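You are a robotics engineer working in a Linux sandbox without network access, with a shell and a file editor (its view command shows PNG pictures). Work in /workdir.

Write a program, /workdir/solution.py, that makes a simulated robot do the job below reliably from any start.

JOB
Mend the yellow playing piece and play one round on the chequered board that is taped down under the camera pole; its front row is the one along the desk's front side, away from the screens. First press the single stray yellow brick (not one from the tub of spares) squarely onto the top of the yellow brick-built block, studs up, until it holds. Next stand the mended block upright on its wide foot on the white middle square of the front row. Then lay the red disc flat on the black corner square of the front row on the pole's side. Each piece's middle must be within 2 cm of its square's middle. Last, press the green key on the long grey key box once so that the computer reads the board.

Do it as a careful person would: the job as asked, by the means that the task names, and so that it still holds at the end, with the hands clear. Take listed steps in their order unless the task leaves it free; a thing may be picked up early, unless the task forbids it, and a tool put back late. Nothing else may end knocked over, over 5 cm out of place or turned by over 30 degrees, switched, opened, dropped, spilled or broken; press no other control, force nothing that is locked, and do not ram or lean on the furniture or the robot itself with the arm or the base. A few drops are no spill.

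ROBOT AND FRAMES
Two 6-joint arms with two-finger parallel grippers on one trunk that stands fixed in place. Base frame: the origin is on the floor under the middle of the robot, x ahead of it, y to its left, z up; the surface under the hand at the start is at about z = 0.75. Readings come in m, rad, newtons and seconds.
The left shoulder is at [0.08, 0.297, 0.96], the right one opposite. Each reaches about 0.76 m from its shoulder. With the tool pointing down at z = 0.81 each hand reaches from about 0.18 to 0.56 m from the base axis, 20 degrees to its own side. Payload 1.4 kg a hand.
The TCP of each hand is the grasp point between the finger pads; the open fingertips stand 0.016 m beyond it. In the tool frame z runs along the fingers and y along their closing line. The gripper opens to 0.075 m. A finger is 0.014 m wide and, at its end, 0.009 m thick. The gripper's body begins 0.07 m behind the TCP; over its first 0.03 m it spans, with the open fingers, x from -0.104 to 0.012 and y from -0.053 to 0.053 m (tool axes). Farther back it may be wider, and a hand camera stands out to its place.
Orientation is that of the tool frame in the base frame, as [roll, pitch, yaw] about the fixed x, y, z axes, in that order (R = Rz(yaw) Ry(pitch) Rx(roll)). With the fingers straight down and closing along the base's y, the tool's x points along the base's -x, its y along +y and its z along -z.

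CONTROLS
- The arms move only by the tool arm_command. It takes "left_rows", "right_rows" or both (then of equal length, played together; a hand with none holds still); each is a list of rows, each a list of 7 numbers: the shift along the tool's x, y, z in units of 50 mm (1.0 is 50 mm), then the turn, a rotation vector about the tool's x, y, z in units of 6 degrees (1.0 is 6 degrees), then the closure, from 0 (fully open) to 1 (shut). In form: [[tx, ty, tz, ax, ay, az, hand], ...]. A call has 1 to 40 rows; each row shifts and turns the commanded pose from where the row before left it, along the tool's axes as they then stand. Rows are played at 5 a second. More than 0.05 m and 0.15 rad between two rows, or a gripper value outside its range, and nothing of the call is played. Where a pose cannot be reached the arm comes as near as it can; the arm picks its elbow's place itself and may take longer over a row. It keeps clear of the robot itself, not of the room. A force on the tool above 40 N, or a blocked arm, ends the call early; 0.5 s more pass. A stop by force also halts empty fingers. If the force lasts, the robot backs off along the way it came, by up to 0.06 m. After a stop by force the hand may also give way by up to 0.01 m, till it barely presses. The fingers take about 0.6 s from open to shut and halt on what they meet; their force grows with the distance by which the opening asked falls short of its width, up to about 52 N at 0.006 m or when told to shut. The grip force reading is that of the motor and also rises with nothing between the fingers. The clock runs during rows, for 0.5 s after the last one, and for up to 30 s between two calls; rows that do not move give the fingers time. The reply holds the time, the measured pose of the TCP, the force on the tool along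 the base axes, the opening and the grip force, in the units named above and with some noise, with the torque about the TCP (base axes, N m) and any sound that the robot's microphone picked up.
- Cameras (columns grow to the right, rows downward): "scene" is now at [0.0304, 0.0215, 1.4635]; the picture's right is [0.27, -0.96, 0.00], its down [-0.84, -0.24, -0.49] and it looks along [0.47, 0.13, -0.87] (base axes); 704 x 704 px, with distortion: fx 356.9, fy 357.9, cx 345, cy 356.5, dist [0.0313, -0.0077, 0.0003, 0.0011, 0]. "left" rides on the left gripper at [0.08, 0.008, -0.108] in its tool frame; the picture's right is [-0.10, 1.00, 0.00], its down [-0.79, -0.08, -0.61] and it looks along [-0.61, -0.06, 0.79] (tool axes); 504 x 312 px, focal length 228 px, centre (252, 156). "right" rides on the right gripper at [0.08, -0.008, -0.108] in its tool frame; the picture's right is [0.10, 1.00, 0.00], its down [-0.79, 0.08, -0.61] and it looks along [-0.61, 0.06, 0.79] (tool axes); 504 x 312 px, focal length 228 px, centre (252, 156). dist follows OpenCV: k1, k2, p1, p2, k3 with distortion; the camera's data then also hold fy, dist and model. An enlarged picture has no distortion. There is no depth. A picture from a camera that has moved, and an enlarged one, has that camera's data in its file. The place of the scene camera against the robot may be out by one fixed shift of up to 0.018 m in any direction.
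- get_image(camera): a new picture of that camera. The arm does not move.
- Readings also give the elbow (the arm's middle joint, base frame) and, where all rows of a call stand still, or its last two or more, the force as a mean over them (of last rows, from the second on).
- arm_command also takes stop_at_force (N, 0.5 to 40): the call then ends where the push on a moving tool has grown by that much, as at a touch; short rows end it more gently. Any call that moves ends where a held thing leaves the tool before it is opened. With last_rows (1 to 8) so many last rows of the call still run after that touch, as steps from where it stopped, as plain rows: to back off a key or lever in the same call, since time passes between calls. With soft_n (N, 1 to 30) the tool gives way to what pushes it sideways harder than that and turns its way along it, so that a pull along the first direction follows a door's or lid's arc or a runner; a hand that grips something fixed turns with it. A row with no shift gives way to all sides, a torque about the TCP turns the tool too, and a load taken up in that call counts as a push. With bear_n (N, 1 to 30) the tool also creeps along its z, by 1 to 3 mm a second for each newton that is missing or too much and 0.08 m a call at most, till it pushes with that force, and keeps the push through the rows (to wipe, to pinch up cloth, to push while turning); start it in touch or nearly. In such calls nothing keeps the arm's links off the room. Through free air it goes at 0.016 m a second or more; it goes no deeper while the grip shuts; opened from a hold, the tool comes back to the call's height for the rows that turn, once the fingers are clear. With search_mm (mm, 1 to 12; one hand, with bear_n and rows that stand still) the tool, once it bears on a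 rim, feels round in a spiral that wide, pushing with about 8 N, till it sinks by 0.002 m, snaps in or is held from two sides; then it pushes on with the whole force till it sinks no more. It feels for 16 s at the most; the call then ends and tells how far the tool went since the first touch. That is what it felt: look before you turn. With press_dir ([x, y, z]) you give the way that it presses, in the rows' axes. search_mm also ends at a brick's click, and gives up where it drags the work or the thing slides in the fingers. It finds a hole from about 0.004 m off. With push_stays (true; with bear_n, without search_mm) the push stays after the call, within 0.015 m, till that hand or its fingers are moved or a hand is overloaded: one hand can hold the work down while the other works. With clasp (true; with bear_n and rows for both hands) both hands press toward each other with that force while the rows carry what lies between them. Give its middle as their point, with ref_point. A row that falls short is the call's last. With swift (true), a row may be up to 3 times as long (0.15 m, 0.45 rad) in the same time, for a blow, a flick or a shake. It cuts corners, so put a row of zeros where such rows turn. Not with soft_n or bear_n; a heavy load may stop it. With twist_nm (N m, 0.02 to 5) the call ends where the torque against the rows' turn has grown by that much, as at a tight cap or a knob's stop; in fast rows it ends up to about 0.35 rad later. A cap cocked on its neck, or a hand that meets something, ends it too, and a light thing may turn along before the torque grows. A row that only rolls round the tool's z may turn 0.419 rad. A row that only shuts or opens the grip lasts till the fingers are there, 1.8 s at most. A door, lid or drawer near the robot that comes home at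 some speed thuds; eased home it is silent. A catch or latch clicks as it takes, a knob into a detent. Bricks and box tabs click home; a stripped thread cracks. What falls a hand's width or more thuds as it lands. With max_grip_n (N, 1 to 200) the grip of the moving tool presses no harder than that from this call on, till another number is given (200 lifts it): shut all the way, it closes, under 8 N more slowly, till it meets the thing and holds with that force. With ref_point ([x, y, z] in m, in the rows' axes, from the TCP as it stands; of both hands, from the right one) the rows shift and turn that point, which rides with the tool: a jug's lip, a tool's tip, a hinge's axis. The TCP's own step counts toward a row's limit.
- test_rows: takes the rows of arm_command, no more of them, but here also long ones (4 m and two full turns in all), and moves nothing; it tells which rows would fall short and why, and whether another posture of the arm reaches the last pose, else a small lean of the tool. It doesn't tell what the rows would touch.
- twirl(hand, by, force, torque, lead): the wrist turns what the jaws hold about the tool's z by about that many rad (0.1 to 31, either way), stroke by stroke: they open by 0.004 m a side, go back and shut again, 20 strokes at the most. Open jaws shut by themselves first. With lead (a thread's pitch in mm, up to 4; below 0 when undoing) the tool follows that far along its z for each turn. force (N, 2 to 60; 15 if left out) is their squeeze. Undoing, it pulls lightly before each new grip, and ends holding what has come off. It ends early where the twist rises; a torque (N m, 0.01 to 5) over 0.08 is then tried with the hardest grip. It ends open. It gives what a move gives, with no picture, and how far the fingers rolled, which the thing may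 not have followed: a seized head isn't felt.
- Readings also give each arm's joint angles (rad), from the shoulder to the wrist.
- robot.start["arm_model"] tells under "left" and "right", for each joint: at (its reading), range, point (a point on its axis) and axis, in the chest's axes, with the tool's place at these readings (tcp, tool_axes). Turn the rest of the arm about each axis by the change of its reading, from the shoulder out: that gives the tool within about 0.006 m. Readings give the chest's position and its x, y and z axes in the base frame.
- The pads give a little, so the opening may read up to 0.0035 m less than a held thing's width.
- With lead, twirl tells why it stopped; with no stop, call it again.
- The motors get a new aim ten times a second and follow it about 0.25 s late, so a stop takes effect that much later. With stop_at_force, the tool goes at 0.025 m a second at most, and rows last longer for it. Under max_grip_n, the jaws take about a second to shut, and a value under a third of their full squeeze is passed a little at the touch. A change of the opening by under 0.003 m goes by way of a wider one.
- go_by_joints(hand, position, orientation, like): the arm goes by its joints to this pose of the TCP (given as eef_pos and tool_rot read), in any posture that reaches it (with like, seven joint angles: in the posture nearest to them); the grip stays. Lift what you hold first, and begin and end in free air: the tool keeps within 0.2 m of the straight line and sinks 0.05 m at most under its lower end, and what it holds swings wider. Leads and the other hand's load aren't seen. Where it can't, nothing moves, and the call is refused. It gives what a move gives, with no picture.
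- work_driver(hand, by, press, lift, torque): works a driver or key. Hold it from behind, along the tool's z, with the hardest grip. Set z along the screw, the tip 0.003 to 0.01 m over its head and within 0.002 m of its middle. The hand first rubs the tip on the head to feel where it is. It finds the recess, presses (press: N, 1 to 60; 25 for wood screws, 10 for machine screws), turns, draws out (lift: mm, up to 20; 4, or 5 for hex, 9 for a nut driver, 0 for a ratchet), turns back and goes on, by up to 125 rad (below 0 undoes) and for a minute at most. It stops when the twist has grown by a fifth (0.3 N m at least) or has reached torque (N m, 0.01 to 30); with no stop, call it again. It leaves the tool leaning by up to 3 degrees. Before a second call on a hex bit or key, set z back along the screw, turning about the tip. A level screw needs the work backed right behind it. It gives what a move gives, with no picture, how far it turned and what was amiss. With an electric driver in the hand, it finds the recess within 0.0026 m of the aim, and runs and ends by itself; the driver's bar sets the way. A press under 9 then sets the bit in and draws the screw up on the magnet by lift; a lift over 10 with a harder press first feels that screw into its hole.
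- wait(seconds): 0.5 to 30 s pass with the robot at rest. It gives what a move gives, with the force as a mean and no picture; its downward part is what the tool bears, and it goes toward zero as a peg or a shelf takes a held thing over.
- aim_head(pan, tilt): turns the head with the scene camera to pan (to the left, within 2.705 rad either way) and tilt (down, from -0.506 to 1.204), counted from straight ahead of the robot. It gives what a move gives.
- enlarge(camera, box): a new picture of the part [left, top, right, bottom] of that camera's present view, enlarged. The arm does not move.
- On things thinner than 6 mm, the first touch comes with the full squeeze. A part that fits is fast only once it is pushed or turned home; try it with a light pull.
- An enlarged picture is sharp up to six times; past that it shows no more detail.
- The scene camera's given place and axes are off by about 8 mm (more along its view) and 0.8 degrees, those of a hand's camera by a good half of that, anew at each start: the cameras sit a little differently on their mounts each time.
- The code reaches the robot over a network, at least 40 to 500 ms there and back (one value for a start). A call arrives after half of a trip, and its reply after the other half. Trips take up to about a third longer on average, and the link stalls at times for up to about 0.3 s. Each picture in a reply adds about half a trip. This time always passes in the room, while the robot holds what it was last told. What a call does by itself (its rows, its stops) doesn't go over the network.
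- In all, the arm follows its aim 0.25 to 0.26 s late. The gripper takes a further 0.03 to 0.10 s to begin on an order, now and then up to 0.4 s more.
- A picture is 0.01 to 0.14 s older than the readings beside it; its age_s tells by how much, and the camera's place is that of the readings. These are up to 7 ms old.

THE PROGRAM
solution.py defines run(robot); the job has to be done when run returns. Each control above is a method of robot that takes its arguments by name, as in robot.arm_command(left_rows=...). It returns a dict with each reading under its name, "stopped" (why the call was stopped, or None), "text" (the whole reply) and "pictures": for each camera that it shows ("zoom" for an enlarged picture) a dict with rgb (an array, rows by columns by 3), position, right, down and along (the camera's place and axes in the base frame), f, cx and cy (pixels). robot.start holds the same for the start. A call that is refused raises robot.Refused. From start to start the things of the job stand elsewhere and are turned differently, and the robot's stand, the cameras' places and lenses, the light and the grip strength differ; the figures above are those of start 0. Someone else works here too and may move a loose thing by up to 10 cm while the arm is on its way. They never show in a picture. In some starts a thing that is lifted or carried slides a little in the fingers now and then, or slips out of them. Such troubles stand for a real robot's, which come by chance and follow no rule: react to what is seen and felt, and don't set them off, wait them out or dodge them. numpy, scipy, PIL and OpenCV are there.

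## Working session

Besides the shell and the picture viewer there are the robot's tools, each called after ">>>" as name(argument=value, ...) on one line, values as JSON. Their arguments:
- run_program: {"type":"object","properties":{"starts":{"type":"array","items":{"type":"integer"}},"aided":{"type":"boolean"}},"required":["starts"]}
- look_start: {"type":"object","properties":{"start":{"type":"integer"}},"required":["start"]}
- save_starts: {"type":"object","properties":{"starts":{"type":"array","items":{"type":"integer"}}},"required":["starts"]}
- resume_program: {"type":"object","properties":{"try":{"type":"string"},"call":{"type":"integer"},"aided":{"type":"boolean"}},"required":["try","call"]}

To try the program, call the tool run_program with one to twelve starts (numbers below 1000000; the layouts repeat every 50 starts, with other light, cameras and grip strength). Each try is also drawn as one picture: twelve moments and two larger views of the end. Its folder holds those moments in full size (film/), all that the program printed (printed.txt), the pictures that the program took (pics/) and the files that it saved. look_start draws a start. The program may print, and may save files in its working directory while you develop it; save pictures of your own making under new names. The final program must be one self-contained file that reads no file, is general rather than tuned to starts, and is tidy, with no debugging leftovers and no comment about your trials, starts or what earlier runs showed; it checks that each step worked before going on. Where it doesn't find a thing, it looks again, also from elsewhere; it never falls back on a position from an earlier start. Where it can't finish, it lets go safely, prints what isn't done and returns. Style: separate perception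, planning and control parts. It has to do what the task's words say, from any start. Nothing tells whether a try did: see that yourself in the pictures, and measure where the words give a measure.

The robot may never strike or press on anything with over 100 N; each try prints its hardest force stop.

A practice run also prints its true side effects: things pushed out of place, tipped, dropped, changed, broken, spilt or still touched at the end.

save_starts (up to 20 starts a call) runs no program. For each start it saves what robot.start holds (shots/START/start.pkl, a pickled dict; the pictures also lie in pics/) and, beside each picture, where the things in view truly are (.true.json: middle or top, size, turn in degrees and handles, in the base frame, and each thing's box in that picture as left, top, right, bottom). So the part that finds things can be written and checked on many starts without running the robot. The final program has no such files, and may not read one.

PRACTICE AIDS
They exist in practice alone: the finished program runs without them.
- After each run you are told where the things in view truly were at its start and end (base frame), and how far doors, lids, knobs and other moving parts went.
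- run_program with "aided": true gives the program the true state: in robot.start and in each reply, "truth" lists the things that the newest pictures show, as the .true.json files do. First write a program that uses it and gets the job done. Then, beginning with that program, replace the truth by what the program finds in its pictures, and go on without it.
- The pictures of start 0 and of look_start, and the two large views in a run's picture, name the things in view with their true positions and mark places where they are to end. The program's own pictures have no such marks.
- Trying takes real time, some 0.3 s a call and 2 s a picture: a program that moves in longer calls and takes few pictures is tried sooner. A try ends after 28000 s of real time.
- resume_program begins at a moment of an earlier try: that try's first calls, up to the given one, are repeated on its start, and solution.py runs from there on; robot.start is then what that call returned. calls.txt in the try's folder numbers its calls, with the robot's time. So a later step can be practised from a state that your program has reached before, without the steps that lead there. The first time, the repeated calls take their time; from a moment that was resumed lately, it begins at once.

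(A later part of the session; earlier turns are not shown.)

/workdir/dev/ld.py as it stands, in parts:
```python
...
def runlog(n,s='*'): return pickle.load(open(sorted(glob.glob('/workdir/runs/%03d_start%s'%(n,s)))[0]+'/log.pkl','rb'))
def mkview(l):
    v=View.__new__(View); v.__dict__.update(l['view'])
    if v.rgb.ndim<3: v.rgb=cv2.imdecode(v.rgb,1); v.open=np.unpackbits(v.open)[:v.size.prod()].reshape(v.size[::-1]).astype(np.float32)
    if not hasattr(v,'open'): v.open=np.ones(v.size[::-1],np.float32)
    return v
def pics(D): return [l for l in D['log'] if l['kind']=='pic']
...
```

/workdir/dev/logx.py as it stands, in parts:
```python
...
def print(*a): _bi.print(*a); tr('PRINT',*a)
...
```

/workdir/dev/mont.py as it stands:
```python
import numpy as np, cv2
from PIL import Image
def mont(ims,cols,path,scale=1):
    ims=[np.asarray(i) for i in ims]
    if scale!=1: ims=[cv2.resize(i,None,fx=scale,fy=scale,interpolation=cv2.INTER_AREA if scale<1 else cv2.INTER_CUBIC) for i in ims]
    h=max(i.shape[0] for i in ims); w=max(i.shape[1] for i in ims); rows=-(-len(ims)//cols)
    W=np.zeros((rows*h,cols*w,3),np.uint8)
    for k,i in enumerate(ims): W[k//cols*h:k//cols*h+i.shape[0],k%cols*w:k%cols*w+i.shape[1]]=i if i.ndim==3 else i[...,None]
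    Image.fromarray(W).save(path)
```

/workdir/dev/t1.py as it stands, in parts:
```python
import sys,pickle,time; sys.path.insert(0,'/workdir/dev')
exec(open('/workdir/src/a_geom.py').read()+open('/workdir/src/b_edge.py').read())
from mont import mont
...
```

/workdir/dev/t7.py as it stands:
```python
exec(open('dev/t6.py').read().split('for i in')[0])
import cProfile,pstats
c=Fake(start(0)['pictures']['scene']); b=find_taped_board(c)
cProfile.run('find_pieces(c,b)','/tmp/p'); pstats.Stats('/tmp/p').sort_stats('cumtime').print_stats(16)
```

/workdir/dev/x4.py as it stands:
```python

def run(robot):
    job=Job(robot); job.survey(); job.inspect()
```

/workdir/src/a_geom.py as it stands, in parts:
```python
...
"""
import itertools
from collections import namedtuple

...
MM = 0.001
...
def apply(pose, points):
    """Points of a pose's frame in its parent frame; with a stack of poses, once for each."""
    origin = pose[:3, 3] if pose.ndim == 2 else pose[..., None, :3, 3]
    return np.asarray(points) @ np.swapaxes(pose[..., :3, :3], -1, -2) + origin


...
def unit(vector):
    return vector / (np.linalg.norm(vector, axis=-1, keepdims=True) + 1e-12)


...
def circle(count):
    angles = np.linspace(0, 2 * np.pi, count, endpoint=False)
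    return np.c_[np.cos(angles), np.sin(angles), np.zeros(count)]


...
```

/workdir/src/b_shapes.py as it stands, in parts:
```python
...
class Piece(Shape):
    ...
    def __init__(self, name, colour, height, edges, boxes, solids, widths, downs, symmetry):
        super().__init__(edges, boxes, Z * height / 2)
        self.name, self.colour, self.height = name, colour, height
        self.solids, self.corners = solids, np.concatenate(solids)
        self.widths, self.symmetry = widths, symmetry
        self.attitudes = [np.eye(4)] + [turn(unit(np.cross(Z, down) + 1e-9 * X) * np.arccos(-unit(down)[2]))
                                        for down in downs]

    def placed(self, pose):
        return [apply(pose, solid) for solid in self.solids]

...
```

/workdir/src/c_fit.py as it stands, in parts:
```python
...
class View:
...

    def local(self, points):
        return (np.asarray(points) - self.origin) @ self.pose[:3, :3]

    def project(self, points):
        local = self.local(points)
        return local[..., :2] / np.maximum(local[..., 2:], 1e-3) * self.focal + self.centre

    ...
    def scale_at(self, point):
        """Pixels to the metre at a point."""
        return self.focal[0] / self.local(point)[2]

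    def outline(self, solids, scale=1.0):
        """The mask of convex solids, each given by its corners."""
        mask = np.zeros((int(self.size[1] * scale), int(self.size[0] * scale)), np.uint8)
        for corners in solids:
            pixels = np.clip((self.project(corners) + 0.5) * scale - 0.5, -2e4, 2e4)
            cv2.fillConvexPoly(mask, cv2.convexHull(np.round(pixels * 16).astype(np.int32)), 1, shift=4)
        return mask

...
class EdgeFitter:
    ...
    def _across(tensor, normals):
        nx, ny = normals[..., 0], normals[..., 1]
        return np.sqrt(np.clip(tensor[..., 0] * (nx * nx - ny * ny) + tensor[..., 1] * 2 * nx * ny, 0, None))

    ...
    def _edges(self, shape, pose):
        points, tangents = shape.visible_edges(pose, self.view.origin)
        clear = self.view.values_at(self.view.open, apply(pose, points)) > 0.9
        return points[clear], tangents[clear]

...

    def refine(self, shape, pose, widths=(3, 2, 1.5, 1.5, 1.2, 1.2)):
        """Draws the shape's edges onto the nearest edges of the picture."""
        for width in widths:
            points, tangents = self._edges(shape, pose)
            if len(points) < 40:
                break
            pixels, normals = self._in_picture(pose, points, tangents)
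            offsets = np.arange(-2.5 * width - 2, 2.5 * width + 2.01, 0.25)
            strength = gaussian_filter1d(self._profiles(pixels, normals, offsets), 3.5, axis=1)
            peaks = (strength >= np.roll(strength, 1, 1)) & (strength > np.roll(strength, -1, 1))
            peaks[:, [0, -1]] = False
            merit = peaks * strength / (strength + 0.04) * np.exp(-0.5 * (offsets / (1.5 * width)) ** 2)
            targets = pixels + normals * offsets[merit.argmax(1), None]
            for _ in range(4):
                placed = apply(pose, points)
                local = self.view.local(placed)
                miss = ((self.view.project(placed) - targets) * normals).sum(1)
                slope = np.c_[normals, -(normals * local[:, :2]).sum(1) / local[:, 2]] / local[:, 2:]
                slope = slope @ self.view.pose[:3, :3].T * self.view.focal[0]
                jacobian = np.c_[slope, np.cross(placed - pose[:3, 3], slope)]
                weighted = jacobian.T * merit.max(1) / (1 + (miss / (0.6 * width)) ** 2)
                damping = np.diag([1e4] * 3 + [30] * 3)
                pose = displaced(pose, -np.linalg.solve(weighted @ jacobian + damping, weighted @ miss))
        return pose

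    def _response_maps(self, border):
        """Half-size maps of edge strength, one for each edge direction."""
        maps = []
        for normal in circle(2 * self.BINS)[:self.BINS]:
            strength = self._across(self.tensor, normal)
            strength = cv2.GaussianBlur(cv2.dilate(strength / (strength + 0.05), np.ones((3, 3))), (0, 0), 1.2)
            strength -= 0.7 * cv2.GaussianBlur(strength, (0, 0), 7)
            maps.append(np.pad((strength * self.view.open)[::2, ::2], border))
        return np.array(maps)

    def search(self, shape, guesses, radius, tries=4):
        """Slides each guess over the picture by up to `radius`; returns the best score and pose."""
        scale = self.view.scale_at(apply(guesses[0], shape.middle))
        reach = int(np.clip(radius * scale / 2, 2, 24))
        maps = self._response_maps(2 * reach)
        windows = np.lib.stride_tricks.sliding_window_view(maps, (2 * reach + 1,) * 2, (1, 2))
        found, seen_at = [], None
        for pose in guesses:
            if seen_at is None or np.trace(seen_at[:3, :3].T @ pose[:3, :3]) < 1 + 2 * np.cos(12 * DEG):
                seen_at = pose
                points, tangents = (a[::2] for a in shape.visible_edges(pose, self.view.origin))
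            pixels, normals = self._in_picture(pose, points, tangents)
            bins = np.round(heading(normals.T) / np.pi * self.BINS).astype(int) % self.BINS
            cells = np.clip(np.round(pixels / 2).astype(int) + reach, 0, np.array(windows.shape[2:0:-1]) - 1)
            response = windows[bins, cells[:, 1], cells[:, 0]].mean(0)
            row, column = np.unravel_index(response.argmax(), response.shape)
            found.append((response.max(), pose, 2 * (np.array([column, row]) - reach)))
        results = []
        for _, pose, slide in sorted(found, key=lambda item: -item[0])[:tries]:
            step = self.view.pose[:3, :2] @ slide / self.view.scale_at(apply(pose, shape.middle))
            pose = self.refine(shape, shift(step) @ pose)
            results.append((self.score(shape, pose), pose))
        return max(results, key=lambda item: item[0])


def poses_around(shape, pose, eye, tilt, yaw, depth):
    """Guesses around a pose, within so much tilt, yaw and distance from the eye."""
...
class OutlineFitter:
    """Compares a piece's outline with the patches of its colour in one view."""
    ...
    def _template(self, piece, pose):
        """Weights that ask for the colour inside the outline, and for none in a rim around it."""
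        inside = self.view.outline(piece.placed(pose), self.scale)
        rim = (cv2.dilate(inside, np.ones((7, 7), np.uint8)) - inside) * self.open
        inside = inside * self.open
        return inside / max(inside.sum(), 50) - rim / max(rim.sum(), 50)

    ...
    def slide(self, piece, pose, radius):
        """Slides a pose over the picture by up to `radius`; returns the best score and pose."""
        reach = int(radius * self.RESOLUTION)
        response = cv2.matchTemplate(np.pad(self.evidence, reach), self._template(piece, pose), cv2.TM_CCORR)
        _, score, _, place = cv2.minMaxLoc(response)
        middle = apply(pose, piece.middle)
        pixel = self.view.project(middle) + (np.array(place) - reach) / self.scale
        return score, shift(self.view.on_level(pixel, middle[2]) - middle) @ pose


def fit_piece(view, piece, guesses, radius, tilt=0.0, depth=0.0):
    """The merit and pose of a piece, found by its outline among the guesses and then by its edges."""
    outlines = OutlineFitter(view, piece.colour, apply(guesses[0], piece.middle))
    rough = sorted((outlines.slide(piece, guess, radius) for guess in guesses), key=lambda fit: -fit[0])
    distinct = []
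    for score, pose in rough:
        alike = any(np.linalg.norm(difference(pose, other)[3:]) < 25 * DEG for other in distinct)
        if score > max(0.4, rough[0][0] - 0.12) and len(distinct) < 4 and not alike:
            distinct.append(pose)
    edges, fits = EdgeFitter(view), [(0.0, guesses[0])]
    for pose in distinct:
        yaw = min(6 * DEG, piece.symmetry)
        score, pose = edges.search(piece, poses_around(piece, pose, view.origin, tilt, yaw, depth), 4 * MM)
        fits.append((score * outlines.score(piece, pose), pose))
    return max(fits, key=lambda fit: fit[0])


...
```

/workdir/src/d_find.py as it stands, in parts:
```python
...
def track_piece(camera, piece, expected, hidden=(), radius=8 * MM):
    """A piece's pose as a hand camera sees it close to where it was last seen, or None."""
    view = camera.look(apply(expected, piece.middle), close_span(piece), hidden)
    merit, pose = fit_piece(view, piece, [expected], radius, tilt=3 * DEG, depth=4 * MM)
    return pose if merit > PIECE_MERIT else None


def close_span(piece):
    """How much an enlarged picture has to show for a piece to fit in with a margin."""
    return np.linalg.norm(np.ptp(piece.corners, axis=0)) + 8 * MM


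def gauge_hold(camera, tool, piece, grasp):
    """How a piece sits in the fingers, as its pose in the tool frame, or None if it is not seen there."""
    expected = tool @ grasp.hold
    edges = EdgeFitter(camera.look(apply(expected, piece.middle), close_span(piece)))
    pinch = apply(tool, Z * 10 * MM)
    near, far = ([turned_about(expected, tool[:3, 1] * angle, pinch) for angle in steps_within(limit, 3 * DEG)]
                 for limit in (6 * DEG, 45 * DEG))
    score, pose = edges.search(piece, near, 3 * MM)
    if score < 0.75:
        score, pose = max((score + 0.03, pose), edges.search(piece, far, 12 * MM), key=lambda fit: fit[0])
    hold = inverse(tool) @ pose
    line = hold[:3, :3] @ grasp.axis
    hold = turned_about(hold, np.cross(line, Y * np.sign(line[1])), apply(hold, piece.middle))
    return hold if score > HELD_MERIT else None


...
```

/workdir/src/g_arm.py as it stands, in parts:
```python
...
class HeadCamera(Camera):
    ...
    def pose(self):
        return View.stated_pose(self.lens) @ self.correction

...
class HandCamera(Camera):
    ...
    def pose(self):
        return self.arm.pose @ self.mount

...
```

```bash
cd /workdir; python3 - <<'E'
s=open('src/c_fit.py').read()
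s=s.replace('''    def local(self, points):''','''    def around(self, point, radius):
        """The part of the view within a radius of a point."""
        part, middle, half = copy.copy(self), self.project(point), radius * self.scale_at(point)
        low = np.clip(middle - half, 0, self.size - 32).astype(int)
        high = np.clip(middle + half, low + 32, self.size).astype(int)
        part.rgb, part.open = (image[low[1]:high[1], low[0]:high[0]] for image in (self.rgb, self.open))
        part.centre, part.size = self.centre - low, high - low
        return part

    def local(self, points):''')
s=s.replace('''    def _response_maps(self, border):
        """Half-size maps of edge strength, one for each edge direction."""
        maps = []
        for normal in circle(2 * self.BINS)[:self.BINS]:
            strength = self._across(self.tensor, normal)
            strength = cv2.GaussianBlur(cv2.dilate(strength / (strength + 0.05), np.ones((3, 3))), (0, 0), 1.2)
            strength -= 0.7 * cv2.GaussianBlur(strength, (0, 0), 7)
            maps.append(np.pad((strength * self.view.open)[::2, ::2], border))
        return np.array(maps)
''','''    @functools.cached_property
    def _response_maps(self):
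        """Half-size maps of edge strength, one for each edge direction."""
        maps = []
        for normal in circle(2 * self.BINS)[:self.BINS].astype(np.float32):
            strength = self._across(self.tensor, normal)
            strength = cv2.GaussianBlur(cv2.dilate(strength / (strength + 0.05), np.ones((3, 3))), (0, 0), 1.2)
            strength = strength[::2, ::2]
            maps.append((strength - 0.7 * cv2.GaussianBlur(strength, (0, 0), 3.5)) * self.view.open[::2, ::2])
        return np.array(maps)
''').replace("maps = self._response_maps(2 * reach)","maps = np.pad(self._response_maps, [(0, 0), (2 * reach,) * 2, (2 * reach,) * 2])")
s=s.replace('''    outlines = OutlineFitter(view, piece.colour, apply(guesses[0], piece.middle))
''','''    middle = apply(guesses[0], piece.middle)
    view = view.around(middle, piece.span / 2 + radius + 6 * MM)
    outlines = OutlineFitter(view, piece.colour, middle)
''')
s=s.replace('''        reach = int(radius * self.RESOLUTION)
        response = cv2.matchTemplate(np.pad(self.evidence, reach), self._template(piece, pose), cv2.TM_CCORR)
        _, score, _, place = cv2.minMaxLoc(response)
''','''        reach, template = int(radius * self.RESOLUTION), self._template(piece, pose)
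        x, y, width, height = cv2.boundingRect((template != 0).astype(np.uint8))
        if not width:
            return 0.0, pose
        window = np.pad(self.evidence, reach)[y:y + height + 2 * reach, x:x + width + 2 * reach]
        response = cv2.matchTemplate(window, template[y:y + height, x:x + width], cv2.TM_CCORR)
        _, score, _, place = cv2.minMaxLoc(response)
''')
s=s.replace("poses_around(piece, pose, view.origin, tilt, yaw, depth), 4 * MM)","poses_around(piece, pose, view.origin, tilt, yaw, depth), 4 * MM, 3)")
open('src/c_fit.py','w').write(s)
s=open('src/a_geom.py').read().replace("import itertools\n","import copy\nimport functools\nimport itertools\n"); open('src/a_geom.py','w').write(s)
s=open('src/b_shapes.py').read().replace("        self.widths, self.symmetry = widths, symmetry\n","        self.span = np.linalg.norm(np.ptp(self.corners, axis=0))\n        self.widths, self.symmetry = widths, symmetry\n"); open('src/b_shapes.py','w').write(s)
s=open('src/d_find.py').read()
s=s[:s.index('def close_span')]+s[s.index('def gauge_hold'):]
s=s.replace("close_span(piece)","piece.span + 8 * MM"); open('src/d_find.py','w').write(s)
E
python3 dev/t7.py | cut -c1-150 | tail -18|head -10; dev/mk.sh x4.py
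```

```text
        1    0.000    0.000   10.121   10.121 {built-in method builtins.exec}
        1    0.000    0.000   10.121   10.121 <string>:1(<module>)
        1    0.002    0.002   10.121   10.121 <string>:684(find_pieces)
        7    0.008    0.001    9.784    1.398 <string>:516(fit_piece)
       25    0.039    0.002    6.239    0.250 <string>:424(search)
       73    0.715    0.010    5.580    0.076 <string>:388(refine)
     5778    0.016    0.000    2.390    0.000 {built-in method builtins.sorted}
      656    0.006    0.000    2.374    0.004 <string>:521(<genexpr>)
      649    0.063    0.000    2.368    0.004 <string>:502(slide)
      674    0.152    0.000    1.475    0.002 <string>:491(_template)
```

>>> run_program(starts=[0,11,23,27,30,38])

```text
start 0: the program ran to its end; ended at 34 s after 24 calls; force stops 0; side effects: none; picture: runs/015_start0/film.png
truly, at the start (base frame, m): middle brick middle [0.296, 0.117, 0.774], turned 129.0 degrees; block middle [0.302, 0.122, 0.755], turned 129.0 degrees; front centre square top [0.479, 0.163, 0.753], turned -90.0 degrees; disc middle [0.254, 0.031, 0.753], turned -83.0 degrees; front right square top [0.479, 0.105, 0.753], turned -90.0 degrees; read key middle [0.499, -0.144, 0.782], slid to -0.0 (shut 0.0, open 0.002); top brick middle [0.27, 0.23, 0.755], turned -90.0 degrees; lower brick middle [0.296, 0.117, 0.764], turned 129.0 degrees; foot brick middle [0.29, 0.112, 0.755], turned 129.0 degrees; hint key middle [0.499, -0.178, 0.781], slid to -0.0 (shut 0.0, open 0.002); new key middle [0.499, -0.212, 0.781], slid to -0.0 (shut 0.0, open 0.002); key box middle [0.495, -0.22, 0.765], turned -90.0 degrees; save key middle [0.499, -0.246, 0.781], slid to -0.0 (shut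 0.0, open 0.002); level dial middle [0.497, -0.29, 0.788], turned to 0.0 degrees (shut 0.0, open 70.0); white wire middle [0.5, 0.5, 0.754]; camera shutter middle [0.523, 0.141, 1.225], slid to 0.022 (shut 0.0, open 0.022)
truly, at the end (base frame, m): middle brick middle [0.296, 0.117, 0.774], turned 129.0 degrees; block middle [0.302, 0.122, 0.755], turned 129.0 degrees; front centre square top [0.479, 0.163, 0.753], turned -90.0 degrees; disc middle [0.254, 0.031, 0.753], turned -83.0 degrees; front right square top [0.479, 0.105, 0.753], turned -90.0 degrees; read key middle [0.499, -0.144, 0.782], slid to -0.0 (shut 0.0, open 0.002); top brick middle [0.27, 0.23, 0.755], turned -90.0 degrees; level dial middle [0.497, -0.29, 0.788], turned to 0.0 degrees (shut 0.0, open 70.0); save key middle [0.499, -0.246, 0.781], slid to -0.0 (shut 0.0, open 0.002); lower brick middle [0.296, 0.117, 0.764], turned 129.0 degrees; foot brick middle [0.29, 0.112, 0.755], turned 129.0 degrees; white wire middle [0.5, 0.5, 0.754]; new key middle [0.499, -0.212, 0.781], slid to -0.0 (shut 0.0, open 0.002); piece tray middle [0.525, -0.435, 0.761], turned -90.0 degrees; key box middle [0.495, -0.22, 0.765], turned -90.0 degrees; hint key middle [0.499, -0.178, 0.781], slid to -0.0 (shut 0.0, open 0.002)
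truly, parts that move: read key slides from 0 (shut) to 2 (open) mm: -0 at the start, -0 to -0 on the way, -0 at the end; hint key slides from 0 (shut) to 2 (open) mm: -0 at the start, -0 to -0 on the way, -0 at the end; new key slides from 0 (shut) to 2 (open) mm: -0 at the start, -0 to -0 on the way, -0 at the end; save key slides from 0 (shut) to 2 (open) mm: -0 at the start, -0 to -0 on the way, -0 at the end; level dial turns from 0 (shut) to 70 (open) degrees: 0 at the start, 0 to 0 on the way, 0 at the end; camera shutter slides from 0 (shut) to 22 (open) mm: 22 at the start, 22 to 22 on the way, 22 at the end

start 11: the program ran to its end; ended at 34 s after 21 calls; force stops 0; side effects: none; picture: runs/015_start11/film.png
truly, at the start (base frame, m): middle brick middle [0.448, 0.105, 0.774], turned -102.0 degrees; block middle [0.44, 0.107, 0.755], turned -102.0 degrees; front centre square top [0.666, -0.012, 0.753], turned -135.0 degrees; disc middle [0.316, 0.076, 0.753], turned 5.0 degrees; front right square top [0.625, -0.053, 0.753], turned -135.0 degrees; read key middle [0.463, -0.243, 0.782], slid to -0.0 (shut 0.0, open 0.002); hint key middle [0.439, -0.267, 0.781], slid to -0.0 (shut 0.0, open 0.002); lower brick middle [0.448, 0.105, 0.764], turned -102.0 degrees; new key middle [0.415, -0.291, 0.781], slid to -0.0 (shut 0.0, open 0.002); foot brick middle [0.455, 0.104, 0.755], turned -102.0 degrees; save key middle [0.391, -0.315, 0.781], slid to -0.0 (shut 0.0, open 0.002); key box middle [0.407, -0.293, 0.765], turned -135.0 degrees; level dial middle [0.359, -0.344, 0.788], turned to 0.0 degrees (shut 0.0, open 70.0); top brick middle [0.566, 0.184, 0.755], turned -135.0 degrees; camera lead middle [0.589, -0.343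, 1.079]; piece tray middle [0.276, -0.467, 0.761], turned -135.0 degrees
truly, at the end (base frame, m): middle brick middle [0.448, 0.105, 0.774], turned -102.0 degrees; block middle [0.44, 0.107, 0.755], turned -102.0 degrees; front centre square top [0.666, -0.012, 0.753], turned -135.0 degrees; disc middle [0.316, 0.076, 0.753], turned 5.0 degrees; front right square top [0.625, -0.053, 0.753], turned -135.0 degrees; read key middle [0.463, -0.243, 0.782], slid to -0.0 (shut 0.0, open 0.002); level dial middle [0.359, -0.344, 0.788], turned to 0.0 degrees (shut 0.0, open 70.0); piece tray middle [0.276, -0.467, 0.761], turned -135.0 degrees; save key middle [0.391, -0.315, 0.781], slid to -0.0 (shut 0.0, open 0.002); new key middle [0.415, -0.291, 0.781], slid to -0.0 (shut 0.0, open 0.002); key box middle [0.407, -0.293, 0.765], turned -135.0 degrees; hint key middle [0.439, -0.267, 0.781], slid to -0.0 (shut 0.0, open 0.002); spare brick middle [0.439, -0.526, 0.759], turned -45.0 degrees; spare brick middle [0.455, -0.51, 0.759], turned -40.0 degrees; spare brick middle [0.471, -0.495, 0.759], turned -40.0 degrees; kitchen scale middle [0.141, -0.594, 0.759], turned -135.0 degrees
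truly, parts that move: read key slides from 0 (shut) to 2 (open) mm: -0 at the start, -0 to -0 on the way, -0 at the end; hint key slides from 0 (shut) to 2 (open) mm: -0 at the start, -0 to -0 on the way, -0 at the end; new key slides from 0 (shut) to 2 (open) mm: -0 at the start, -0 to -0 on the way, -0 at the end; save key slides from 0 (shut) to 2 (open) mm: -0 at the start, -0 to -0 on the way, -0 at the end; level dial turns from 0 (shut) to 70 (open) degrees: 0 at the start, 0 to 0 on the way, 0 at the end

start 23: the program ran to its end; ended at 30 s after 19 calls; force stops 0; side effects: none; picture: runs/015_start23/film.png
truly, at the start (base frame, m): middle brick middle [0.333, 0.13, 0.774], turned -110.0 degrees; block middle [0.326, 0.133, 0.755], turned -110.0 degrees; front centre square top [0.629, 0.113, 0.753], turned -90.0 degrees; disc middle [0.345, -0.139, 0.753], turned 92.0 degrees; front right square top [0.629, 0.055, 0.753], turned -90.0 degrees; read key middle [0.649, -0.194, 0.782], slid to -0.0 (shut 0.0, open 0.002); lower brick middle [0.333, 0.13, 0.764], turned -110.0 degrees; foot brick middle [0.341, 0.127, 0.755], turned -110.0 degrees; top brick middle [0.42, 0.18, 0.755], turned -90.0 degrees; hint key middle [0.649, -0.228, 0.781], slid to -0.0 (shut 0.0, open 0.002); new key middle [0.649, -0.262, 0.781], slid to -0.0 (shut 0.0, open 0.002); key box middle [0.645, -0.27, 0.765], turned -90.0 degrees; save key middle [0.649, -0.296, 0.781], slid to -0.0 (shut 0.0, open 0.002); white wire middle [0.65, 0.45, 0.754]; level dial middle [0.647, -0.34, 0.788], turned to 0.0 degrees (shut 0.0, open 70.0)
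truly, at the end (base frame, m): middle brick middle [0.333, 0.13, 0.774], turned -110.0 degrees; block middle [0.326, 0.133, 0.755], turned -110.0 degrees; front centre square top [0.629, 0.113, 0.753], turned -90.0 degrees; disc middle [0.345, -0.139, 0.753], turned 92.0 degrees; front right square top [0.629, 0.055, 0.753], turned -90.0 degrees; read key middle [0.649, -0.194, 0.782], slid to -0.0 (shut 0.0, open 0.002); lower brick middle [0.333, 0.13, 0.764], turned -110.0 degrees; top brick middle [0.42, 0.18, 0.755], turned -90.0 degrees; foot brick middle [0.341, 0.127, 0.755], turned -110.0 degrees; level dial middle [0.647, -0.34, 0.788], turned to 0.0 degrees (shut 0.0, open 70.0); save key middle [0.649, -0.296, 0.781], slid to -0.0 (shut 0.0, open 0.002); new key middle [0.649, -0.262, 0.781], slid to -0.0 (shut 0.0, open 0.002); key box middle [0.645, -0.27, 0.765], turned -90.0 degrees
truly, parts that move: read key slides from 0 (shut) to 2 (open) mm: -0 at the start, -0 to -0 on the way, -0 at the end; hint key slides from 0 (shut) to 2 (open) mm: -0 at the start, -0 to -0 on the way, -0 at the end; new key slides from 0 (shut) to 2 (open) mm: -0 at the start, -0 to -0 on the way, -0 at the end; save key slides from 0 (shut) to 2 (open) mm: -0 at the start, -0 to -0 on the way, -0 at the end; level dial turns from 0 (shut) to 70 (open) degrees: 0 at the start, 0 to 0 on the way, 0 at the end

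start 27: the program ran to its end; ended at 35 s after 21 calls; force stops 0; side effects: none; picture: runs/015_start27/film.png
truly, at the start (base frame, m): middle brick middle [0.233, 0.209, 0.774], turned -74.0 degrees; block middle [0.225, 0.207, 0.755], turned -74.0 degrees; front centre square top [0.479, 0.163, 0.753], turned -90.0 degrees; disc middle [0.269, -0.017, 0.753], turned -105.0 degrees; front right square top [0.479, 0.105, 0.753], turned -90.0 degrees; read key middle [0.499, -0.144, 0.782], slid to -0.0 (shut 0.0, open 0.002); top brick middle [0.27, 0.23, 0.755], turned -90.0 degrees; lower brick middle [0.233, 0.209, 0.764], turned -74.0 degrees; foot brick middle [0.241, 0.211, 0.755], turned -74.0 degrees; hint key middle [0.499, -0.178, 0.781], slid to -0.0 (shut 0.0, open 0.002); new key middle [0.499, -0.212, 0.781], slid to -0.0 (shut 0.0, open 0.002); camera shutter middle [0.523, 0.141, 1.225], slid to 0.022 (shut 0.0, open 0.022); key box middle [0.495, -0.22, 0.765], turned -90.0 degrees; save key middle [0.499, -0.246, 0.781], slid to -0.0 (shut 0.0, open 0.002); white wire middle [0.5, 0.5, 0.754]; level dial middle [0.497, -0.29, 0.788], turned to 0.0 degrees (shut 0.0, open 70.0)
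truly, at the end (base frame, m): middle brick middle [0.233, 0.209, 0.774], turned -74.0 degrees; block middle [0.225, 0.207, 0.755], turned -74.0 degrees; front centre square top [0.479, 0.163, 0.753], turned -90.0 degrees; disc middle [0.269, -0.017, 0.753], turned -105.0 degrees; front right square top [0.479, 0.105, 0.753], turned -90.0 degrees; read key middle [0.499, -0.144, 0.782], slid to -0.0 (shut 0.0, open 0.002); top brick middle [0.27, 0.23, 0.755], turned -90.0 degrees; lower brick middle [0.233, 0.209, 0.764], turned -74.0 degrees; foot brick middle [0.241, 0.211, 0.755], turned -74.0 degrees; level dial middle [0.497, -0.29, 0.788], turned to 0.0 degrees (shut 0.0, open 70.0); save key middle [0.499, -0.246, 0.781], slid to -0.0 (shut 0.0, open 0.002); white wire middle [0.5, 0.5, 0.754]; piece tray middle [0.525, -0.435, 0.761], turned -90.0 degrees; new key middle [0.499, -0.212, 0.781], slid to -0.0 (shut 0.0, open 0.002); key box middle [0.495, -0.22, 0.765], turned -90.0 degrees; hint key middle [0.499, -0.178, 0.781], slid to -0.0 (shut 0.0, open 0.002)
truly, parts that move: read key slides from 0 (shut) to 2 (open) mm: -0 at the start, -0 to -0 on the way, -0 at the end; hint key slides from 0 (shut) to 2 (open) mm: -0 at the start, -0 to -0 on the way, -0 at the end; new key slides from 0 (shut) to 2 (open) mm: -0 at the start, -0 to -0 on the way, -0 at the end; camera shutter slides from 0 (shut) to 22 (open) mm: 22 at the start, 22 to 22 on the way, 22 at the end; save key slides from 0 (shut) to 2 (open) mm: -0 at the start, -0 to -0 on the way, -0 at the end; level dial turns from 0 (shut) to 70 (open) degrees: 0 at the start, 0 to 0 on the way, 0 at the end

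start 30: the program ran to its end; ended at 33 s after 22 calls; force stops 0; side effects: none; picture: runs/015_start30/film.png
truly, at the start (base frame, m): middle brick middle [0.249, 0.027, 0.774], turned 37.0 degrees; block middle [0.254, 0.021, 0.755], turned 37.0 degrees; front centre square top [0.529, 0.113, 0.753], turned -90.0 degrees; disc middle [0.424, -0.05, 0.755], turned 170.0 degrees; front right square top [0.529, 0.055, 0.753], turned -90.0 degrees; read key middle [0.549, -0.194, 0.782], slid to -0.0 (shut 0.0, open 0.002); top brick middle [0.32, 0.18, 0.755], turned -90.0 degrees; lower brick middle [0.249, 0.027, 0.764], turned 37.0 degrees; foot brick middle [0.244, 0.033, 0.755], turned 37.0 degrees; camera shutter middle [0.573, 0.091, 1.225], slid to 0.022 (shut 0.0, open 0.022); hint key middle [0.549, -0.228, 0.781], slid to -0.0 (shut 0.0, open 0.002); new key middle [0.549, -0.262, 0.781], slid to -0.0 (shut 0.0, open 0.002); key box middle [0.545, -0.27, 0.765], turned -90.0 degrees; save key middle [0.549, -0.296, 0.781], slid to -0.0 (shut 0.0, open 0.002); level dial middle [0.547, -0.34, 0.788], turned to 0.0 degrees (shut 0.0, open 70.0)
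truly, at the end (base frame, m): middle brick middle [0.249, 0.027, 0.774], turned 37.0 degrees; block middle [0.254, 0.021, 0.755], turned 37.0 degrees; front centre square top [0.529, 0.113, 0.753], turned -90.0 degrees; disc middle [0.424, -0.05, 0.755], turned 170.0 degrees; front right square top [0.529, 0.055, 0.753], turned -90.0 degrees; read key middle [0.549, -0.194, 0.782], slid to -0.0 (shut 0.0, open 0.002); top brick middle [0.32, 0.18, 0.755], turned -90.0 degrees; level dial middle [0.547, -0.34, 0.788], turned to 0.0 degrees (shut 0.0, open 70.0); save key middle [0.549, -0.296, 0.781], slid to -0.0 (shut 0.0, open 0.002); new key middle [0.549, -0.262, 0.781], slid to -0.0 (shut 0.0, open 0.002); white wire middle [0.55, 0.45, 0.754]; key box middle [0.545, -0.27, 0.765], turned -90.0 degrees; hint key middle [0.549, -0.228, 0.781], slid to -0.0 (shut 0.0, open 0.002); piece tray middle [0.575, -0.485, 0.761], turned -90.0 degrees; red wire middle [0.589, 0.468, 0.754]; foot brick middle [0.244, 0.033, 0.755], turned 37.0 degrees
truly, parts that move: read key slides from 0 (shut) to 2 (open) mm: -0 at the start, -0 to -0 on the way, -0 at the end; camera shutter slides from 0 (shut) to 22 (open) mm: 22 at the start, 22 to 22 on the way, 22 at the end; hint key slides from 0 (shut) to 2 (open) mm: -0 at the start, -0 to -0 on the way, -0 at the end; new key slides from 0 (shut) to 2 (open) mm: -0 at the start, -0 to -0 on the way, -0 at the end; save key slides from 0 (shut) to 2 (open) mm: -0 at the start, -0 to -0 on the way, -0 at the end; level dial turns from 0 (shut) to 70 (open) degrees: 0 at the start, 0 to 0 on the way, 0 at the end

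start 38: the program ran to its end; ended at 36 s after 20 calls; force stops 0; side effects: none; picture: runs/015_start38/film.png
truly, at the start (base frame, m): middle brick middle [0.238, -0.006, 0.774], turned 56.0 degrees; block middle [0.245, -0.011, 0.755], turned 56.0 degrees; front centre square top [0.579, 0.063, 0.753], turned -90.0 degrees; disc middle [0.315, -0.265, 0.753], turned -82.0 degrees; front right square top [0.579, 0.005, 0.753], turned -90.0 degrees; read key middle [0.599, -0.244, 0.782], slid to -0.0 (shut 0.0, open 0.002); lower brick middle [0.238, -0.006, 0.764], turned 56.0 degrees; foot brick middle [0.231, -0.002, 0.755], turned 56.0 degrees; top brick middle [0.37, 0.13, 0.755], turned -90.0 degrees; hint key middle [0.599, -0.278, 0.781], slid to -0.0 (shut 0.0, open 0.002); key box middle [0.595, -0.32, 0.765], turned -90.0 degrees; save key middle [0.599, -0.346, 0.781], slid to -0.0 (shut 0.0, open 0.002); level dial middle [0.597, -0.39, 0.788], turned to 0.0 degrees (shut 0.0, open 70.0); camera shutter middle [0.623, 0.041, 1.225], slid to 0.022 (shut 0.0, open 0.022); camera lead middle [0.759, -0.226, 1.079]
truly, at the end (base frame, m): middle brick middle [0.238, -0.006, 0.774], turned 56.0 degrees; block middle [0.245, -0.011, 0.755], turned 56.0 degrees; front centre square top [0.579, 0.063, 0.753], turned -90.0 degrees; disc middle [0.315, -0.265, 0.753], turned -82.0 degrees; front right square top [0.579, 0.005, 0.753], turned -90.0 degrees; read key middle [0.599, -0.244, 0.782], slid to -0.0 (shut 0.0, open 0.002); top brick middle [0.37, 0.13, 0.755], turned -90.0 degrees; level dial middle [0.597, -0.39, 0.788], turned to 0.0 degrees (shut 0.0, open 70.0); save key middle [0.599, -0.346, 0.781], slid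 to -0.0 (shut 0.0, open 0.002); new key middle [0.599, -0.312, 0.781], slid to -0.0 (shut 0.0, open 0.002); key box middle [0.595, -0.32, 0.765], turned -90.0 degrees; hint key middle [0.599, -0.278, 0.781], slid to -0.0 (shut 0.0, open 0.002); white wire middle [0.6, 0.4, 0.754]; lower brick middle [0.238, -0.006, 0.764], turned 56.0 degrees; foot brick middle [0.231, -0.002, 0.755], turned 56.0 degrees; red wire middle [0.639, 0.418, 0.754]
truly, parts that move: read key slides from 0 (shut) to 2 (open) mm: -0 at the start, -0 to -0 on the way, -0 at the end; hint key slides from 0 (shut) to 2 (open) mm: -0 at the start, -0 to -0 on the way, -0 at the end; save key slides from 0 (shut) to 2 (open) mm: -0 at the start, -0 to -0 on the way, -0 at the end; level dial turns from 0 (shut) to 70 (open) degrees: 0 at the start, 0 to 0 on the way, 0 at the end; camera shutter slides from 0 (shut) to 22 (open) mm: 22 at the start, 22 to 22 on the way, 22 at the end; new key slides from 0 (shut) to 2 (open) mm: -0 at the start, -0 to -0 on the way, -0 at the end
```

```bash
cd /workdir; for d in runs/015*; do echo "== $d"; grep -v "^  m" $d/trace.txt | cut -c1-190 | sed 's/  */ /g'; done | head -90; python3 dev/w.py 15 0 3 0.66 n f
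```

```text
== runs/015_start0
calibrate_mount [ 73. 3.8 -101.6]
calibrate_mount [ 80. -2.1 -115.2]
 p1 find_taped_board board BOARD 0.92 [525.8 152.6 733.1 -0.5 1.7 -0.2]
is_taped True
 p3 find_green_key edges KEYS 0.50 [ 715.3 -361.7 774.1 -0.2 -3.9 90.2]
 p4 find_green_key edges KEYS 0.85 [ 505.7 -147.1 779.2 -0.4 0.1 -90.6]
facing_front [545.9 158.9 753. -0. 0. -0.2]
find_pole [ -0. -148. -0.]
 p7 find_pieces piece BRICK 0.45 [ 727. -322.8 751.6 0.4 -0.4 -7.3]
 p7 find_pieces piece BLOCK 0.22 [ 710.7 -320.1 768.8 20.8 47. -113.8]
 p7 find_pieces piece MENDED 0.00 [ 718.9 -323.4 750. -0. 0. 0. ]
 p8 find_pieces piece BRICK 0.43 [289.8 104.1 759.5 -35.1 45.1 -52.4]
 p8 find_pieces piece BLOCK 0.72 [305.3 115.6 752.1 2.3 4.7 128.4]
 p8 find_pieces piece MENDED 0.62 [302.4 114.2 760.3 4.2 2.4 128.6]
 p9 find_pieces piece BRICK 0.72 [281.7 229.9 748.7 -0.9 -1.5 90.2]
 p9 find_pieces piece BLOCK 0.17 [299.6 251.8 726.3 43.2 -31.7 142.8]
 p9 find_pieces piece MENDED 0.15 [277.7 227.3 777. 0.3 0.5 137.2]
 p10 find_pieces piece DISC 0.00 [572.2 398.4 750. -0. 0. 0. ]
 p11 find_pieces piece DISC 0.00 [520.5 513.4 750. -0. 0. 0. ]
 p12 find_pieces piece DISC 0.00 [517.6 442.4 750. -0. 0. 0. ]
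 p13 find_pieces piece DISC 0.84 [259.4 28.6 755.7 -0.5 -0.9 4.2]
find_pieces disc [261.2 28.8 750. -0. -0. 4.2]; block [296. 110.5 780.6 -0.1 0.1 128.5]; brick [277.3 226. 761.4 0. -0.2 90.2]
cpu 19
== runs/015_start11
calibrate_mount [ 77.1 13.2 -104.5]
calibrate_mount [ 76. -7.7 -104.6]
 p1 find_taped_board board BOARD 0.91 [674.6 -47.8 720.5 -1.2 1.8 44.3]
is_taped True
 p3 find_green_key edges KEYS 0.85 [ 444.6 -221.6 776.9 2. 0.9 -135.3]
facing_front [690.1 -32.7 753. -0. 0. -45.7]
find_pole [ -0. -152. -0.]
 p6 find_pieces piece BRICK 0.68 [553.4 205.8 758.5 -4.3 -0.9 45.6]
 p6 find_pieces piece BLOCK 0.18 [570.9 206.2 732.3 -21.7 45.8 -56.3]
 p6 find_pieces piece MENDED 0.20 [555. 208.6 734.9 -30.8 48.2 -31.3]
 p7 find_pieces piece BRICK 0.52 [ 477. -498.2 751.9 -2.3 1.4 128. ]
 p7 find_pieces piece BLOCK 0.27 [ 466. -475.9 765.5 39.6 35.5 -137.1]
 p7 find_pieces piece MENDED 0.21 [ 484. -504.5 720.7 4.8 -0.4 127.8]
 p8 find_pieces piece BRICK 0.38 [431.1 120.8 756.9 56.3 -9.4 169.5]
 p8 find_pieces piece BLOCK 0.66 [430.9 126.3 753.2 1.4 -0.6 78.6]
 p8 find_pieces piece MENDED 0.47 [419.9 126.3 786.5 -1.9 1.7 78.8]
 p9 find_pieces piece BRICK 0.00 [ 426. -545. 750. -0. 0. 0.]
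 p9 find_pieces piece BLOCK 0.00 [ 426. -545. 750. -0. 0. 0.]
 p9 find_pieces piece MENDED 0.00 [ 426. -545. 750. -0. 0. 0.]
 p10 find_pieces piece DISC 0.84 [294.7 95.2 764.3 1.6 -0. -0.2]
find_pieces disc [300. 97. 750. 0. -0. -0.2]; brick [551.2 205.3 761.4 -0.1 -0.1 45.6]; block [432.6 126.5 750. 0. -0. 78.6]
cpu 20
== runs/015_start23
calibrate_mount [ 84.9 4.4 -115.2]
calibrate_mount [ 80.2 -8.3 -111. ]
 p1 find_taped_board board BOARD 0.92 [687.8 115.7 743.5 0.4 0.8 -0.3]
is_taped True
 p3 find_green_key edges KEYS 0.83 [ 660.4 -196.6 774.7 -1.3 2.7 -91.5]
facing_front [697.4 110.5 753. 0. 0. -0.3]
find_pole [ -0. -138. -0.]
 p6 find_pieces piece BRICK 0.69 [431.2 179.6 755.2 -0.7 3. 90.1]
 p6 find_pieces piece BLOCK 0.21 [443.6 181.9 746.6 0.7 -53.5 92.7]
 p6 find_pieces piece MENDED 0.14 [431.4 182.8 731.2 -1.3 0.7 -0.5]
 p7 find_pieces piece BRICK 0.39 [342.9 123.3 750.6 -1.2 2. 159.5]
 p7 find_pieces piece BLOCK 0.63 [345.5 130.8 742.1 0.3 -0.3 69.8]
 p7 find_pieces piece MENDED 0.42 [339.3 128.3 748.8 0.9 -0.5 69.4]
 p8 find_pieces piece DISC 0.84 [ 349.9 -136.8 756.2 -0.2 -0.5 -1.5]
find_pieces disc [ 352.5 -138. 750. -0. -0. -1.5]; brick [428. 178.1 761.4 -0. 0.2 90.1]; block [342. 129.3 750. 0. -0. 69.8]
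cpu 15
== runs/015_start27
calibrate_mount [ 86.7 5.3 -111.3]
calibrate_mount [ 75.5 -8. -107.4]
 p1 find_taped_board board BOARD 0.92 [504.1 143. 737.4 -0.4 1.7 0.2]
is_taped True
 p3 find_green_key edges KEYS 0.47 [ 698.9 -373.9 767.5 1.9 -4.1 92. ]
 p4 find_green_key edges KEYS 0.85 [ 487.2 -158. 779.3 -0.5 -0.1 -90.2]
facing_front [525.2 148.3 753. -0. 0. 0.2]
find_pole [ -0. -146. -0.]
 p7 find_pieces piece BRICK 0.42 [ 704.7 -330. 757.6 -0.3 -0.6 -7.1]
 p7 find_pieces piece BLOCK 0.20 [ 730.1 -352.2 736.4 -53.6 7.1 -7.5]
 p7 find_pieces piece MENDED 0.00 [ 704.4 -332.6 750. -0. 0. 0. ]
 p8 find_pieces piece BRICK 0.68 [258.9 216.3 751.6 -1.1 1.3 90.7]
 p8 find_pieces piece BLOCK 0.65 [220.1 192.6 749.5 -0.7 -1.2 105.6]
 p8 find_pieces piece MENDED 0.50 [220.4 198.8 749.7 -3.1 0.4 110.1]
 p9 find_pieces piece DISC 0.00 [554.7 388.8 750. -0. 0. 0. ]
 p10 find_pieces piece DISC 0.84 [254. -31.1 757.8 -0.6 -0.6 13.9]
find_pieces disc [256.3 -31.4 750. -0. -0. 13.9]; brick [256. 213.5 761.4 -0. 0.2 90.7]; block [219.6 192.7 750. -0. -0. 105.6]
cpu 14
== runs/015_start30
calibrate_mount [ 84. 6.7 -110.1]
calibrate_mount [ 75.6 -8.4 -103. ]
 p1 find_taped_board board BOARD 0.92 [593.6 98.7 754.2 -0.1 -0.1 -0. ]
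is_taped True
 p3 find_green_key edges KEYS 0.49 [ 742.8 -410. 788.7 2.5 -9.2 88.8]
 p4 find_green_key edges KEYS 0.84 [ 555.5 -207.6 776.2 -1.1 1.4 -90.9]
```

View /workdir/dev/m1.png

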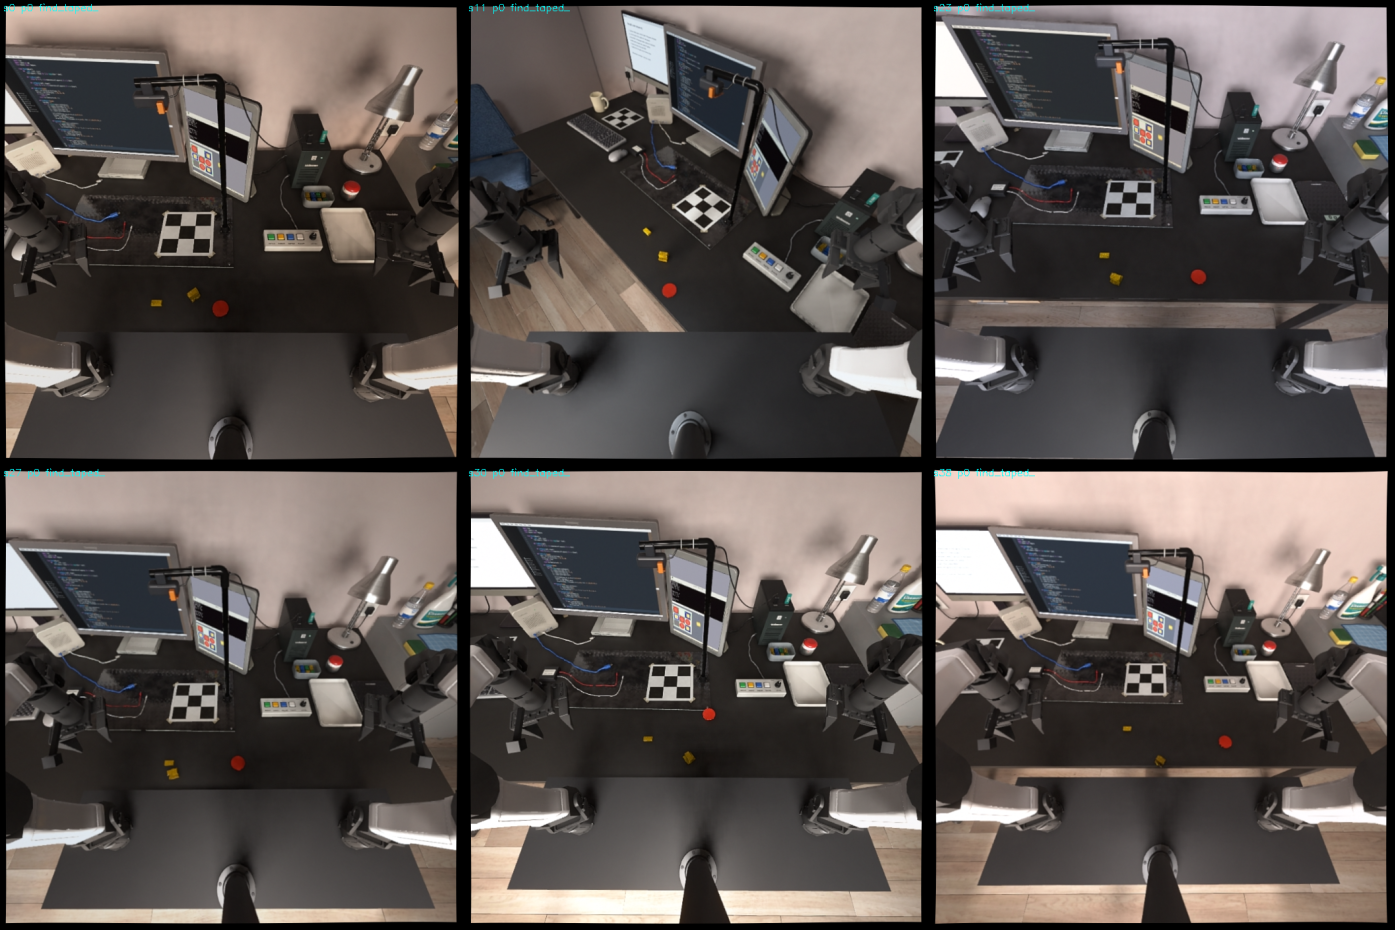

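```bash
cd /workdir; cat > dev/t8.py <<'E'
exec(open('dev/ld.py').read())
ims=[]
for s in (0,11,23,27,30,38):
    for l in pics(runlog(15,s)):
        if l['tag']=='find_pieces' and l['fits'] and l['fits'][0][2]=='BRICK':
            v=mkview(l).around(l['at'][0],0.045); ims.append(cv2.resize(v.rgb,(230,230),interpolation=cv2.INTER_CUBIC))
mont(ims,6,'dev/m1.png')
E
python3 dev/t8.py
```

```text
(no output)
```

View /workdir/dev/m1.png

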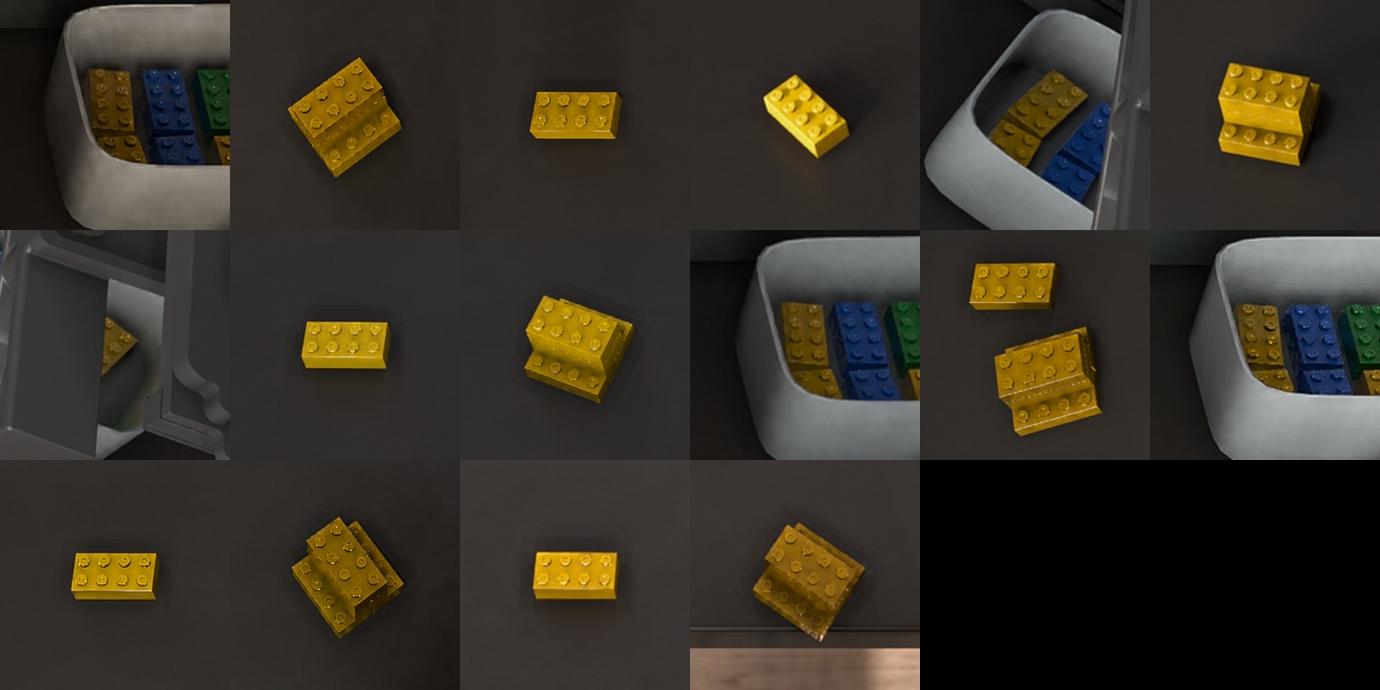

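```bash
cd /workdir; python3 - <<'E'
s=open('src/c_fit.py').read()
s=s.replace('''    def refine(self, shape, pose, widths''','''    def agreement(self, piece, pose):
        """The correlation of a piece's edges with all edges that the picture shows inside its outline."""
        drawn = np.zeros(self.view.open.shape, np.float32)
        pixels = np.round(self.view.project(apply(pose, self._edges(piece, pose)[0]))).astype(int)
        drawn[pixels[:, 1], pixels[:, 0]] = 1
        strength = np.linalg.norm(self.tensor, axis=2) ** 0.5
        inside = self.view.outline(piece.placed(pose)) * self.view.open > 0
        blur = 0.4 * MM * self.view.scale_at(pose[:3, 3])
        drawn, shown = (cv2.GaussianBlur(a, (0, 0), blur)[inside] for a in (drawn, strength / (strength + 0.05)))
        return float(unit(drawn - drawn.mean()) @ unit(shown - shown.mean())) if inside.any() else 0.0

    def refine(self, shape, pose, widths''')
s=s.replace("        fits.append((score * outlines.score(piece, pose), pose))\n","        fits.append((score * outlines.score(piece, pose), pose))\n        if DBG: print('     ',piece.name,'up %.1f'%pose[2,2],'%.2f %.2f %.2f'%(score,outlines.score(piece,pose),edges.agreement(piece,pose)))\n")
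open('/tmp/c_fit.py','w').write(s)
E
cat > dev/t9.py <<'E'
exec(open('dev/ld.py').read()); exec(open('/tmp/c_fit.py').read()); DBG=1
for s in (0,11,27,38):
    for l in pics(runlog(15,s)):
        if l['tag']=='find_pieces' and l['fits'] and l['fits'][0][2]=='BRICK' and l['at'][0][1]>-0.3:
            print(s,l['i']); v=mkview(l)
            for _,n,a,k in l['calls']: fit_piece(v,globals()[n],*a,**k)
E
python3 dev/t9.py | awk '$0!~/ 0\.[0-6][0-9] -?[0-9.]+$/'
```

```text
0 8
      block up 1.0 0.71 0.96 0.56
      block up -1.0 0.86 0.84 0.50
      block up -0.5 0.70 0.77 0.25
      block up -0.4 0.79 0.82 0.45
      mended block up 1.0 0.63 0.84 0.44
      mended block up -1.0 0.80 0.77 0.37
      mended block up -1.0 0.49 0.75 0.17
0 9
      brick up -1.0 0.75 0.96 0.45
      brick up 1.0 0.75 0.94 0.55
11 6
      brick up -1.0 0.75 0.90 0.47
      brick up 1.0 0.71 0.91 0.39
11 8
      block up 1.0 0.71 0.93 0.50
      block up -0.4 0.71 0.82 0.41
      mended block up 1.0 0.55 0.82 0.20
      mended block up -0.3 0.46 0.73 0.08
      mended block up -0.1 0.42 0.74 0.06
      mended block up -1.0 0.66 0.71 0.24
27 8
      brick up -1.0 0.75 0.91 0.46
      brick up 1.0 0.74 0.92 0.44
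      block up 1.0 0.71 0.92 0.45
      block up -0.4 0.50 0.70 0.09
      mended block up 1.0 0.63 0.72 0.35
      mended block up -1.0 0.70 0.72 0.30
38 6
      brick up 1.0 0.71 0.92 0.49
      brick up -1.0 0.78 0.91 0.52
38 7
      block up 1.0 0.68 0.93 0.46
      block up -0.3 0.73 0.87 0.41
      block up -1.0 0.75 0.84 0.41
      block up -0.3 0.59 0.87 0.31
      mended block up -1.0 0.68 0.79 0.21
      mended block up -1.0 0.48 0.71 0.26
      mended block up 1.0 0.41 0.71 0.05
```

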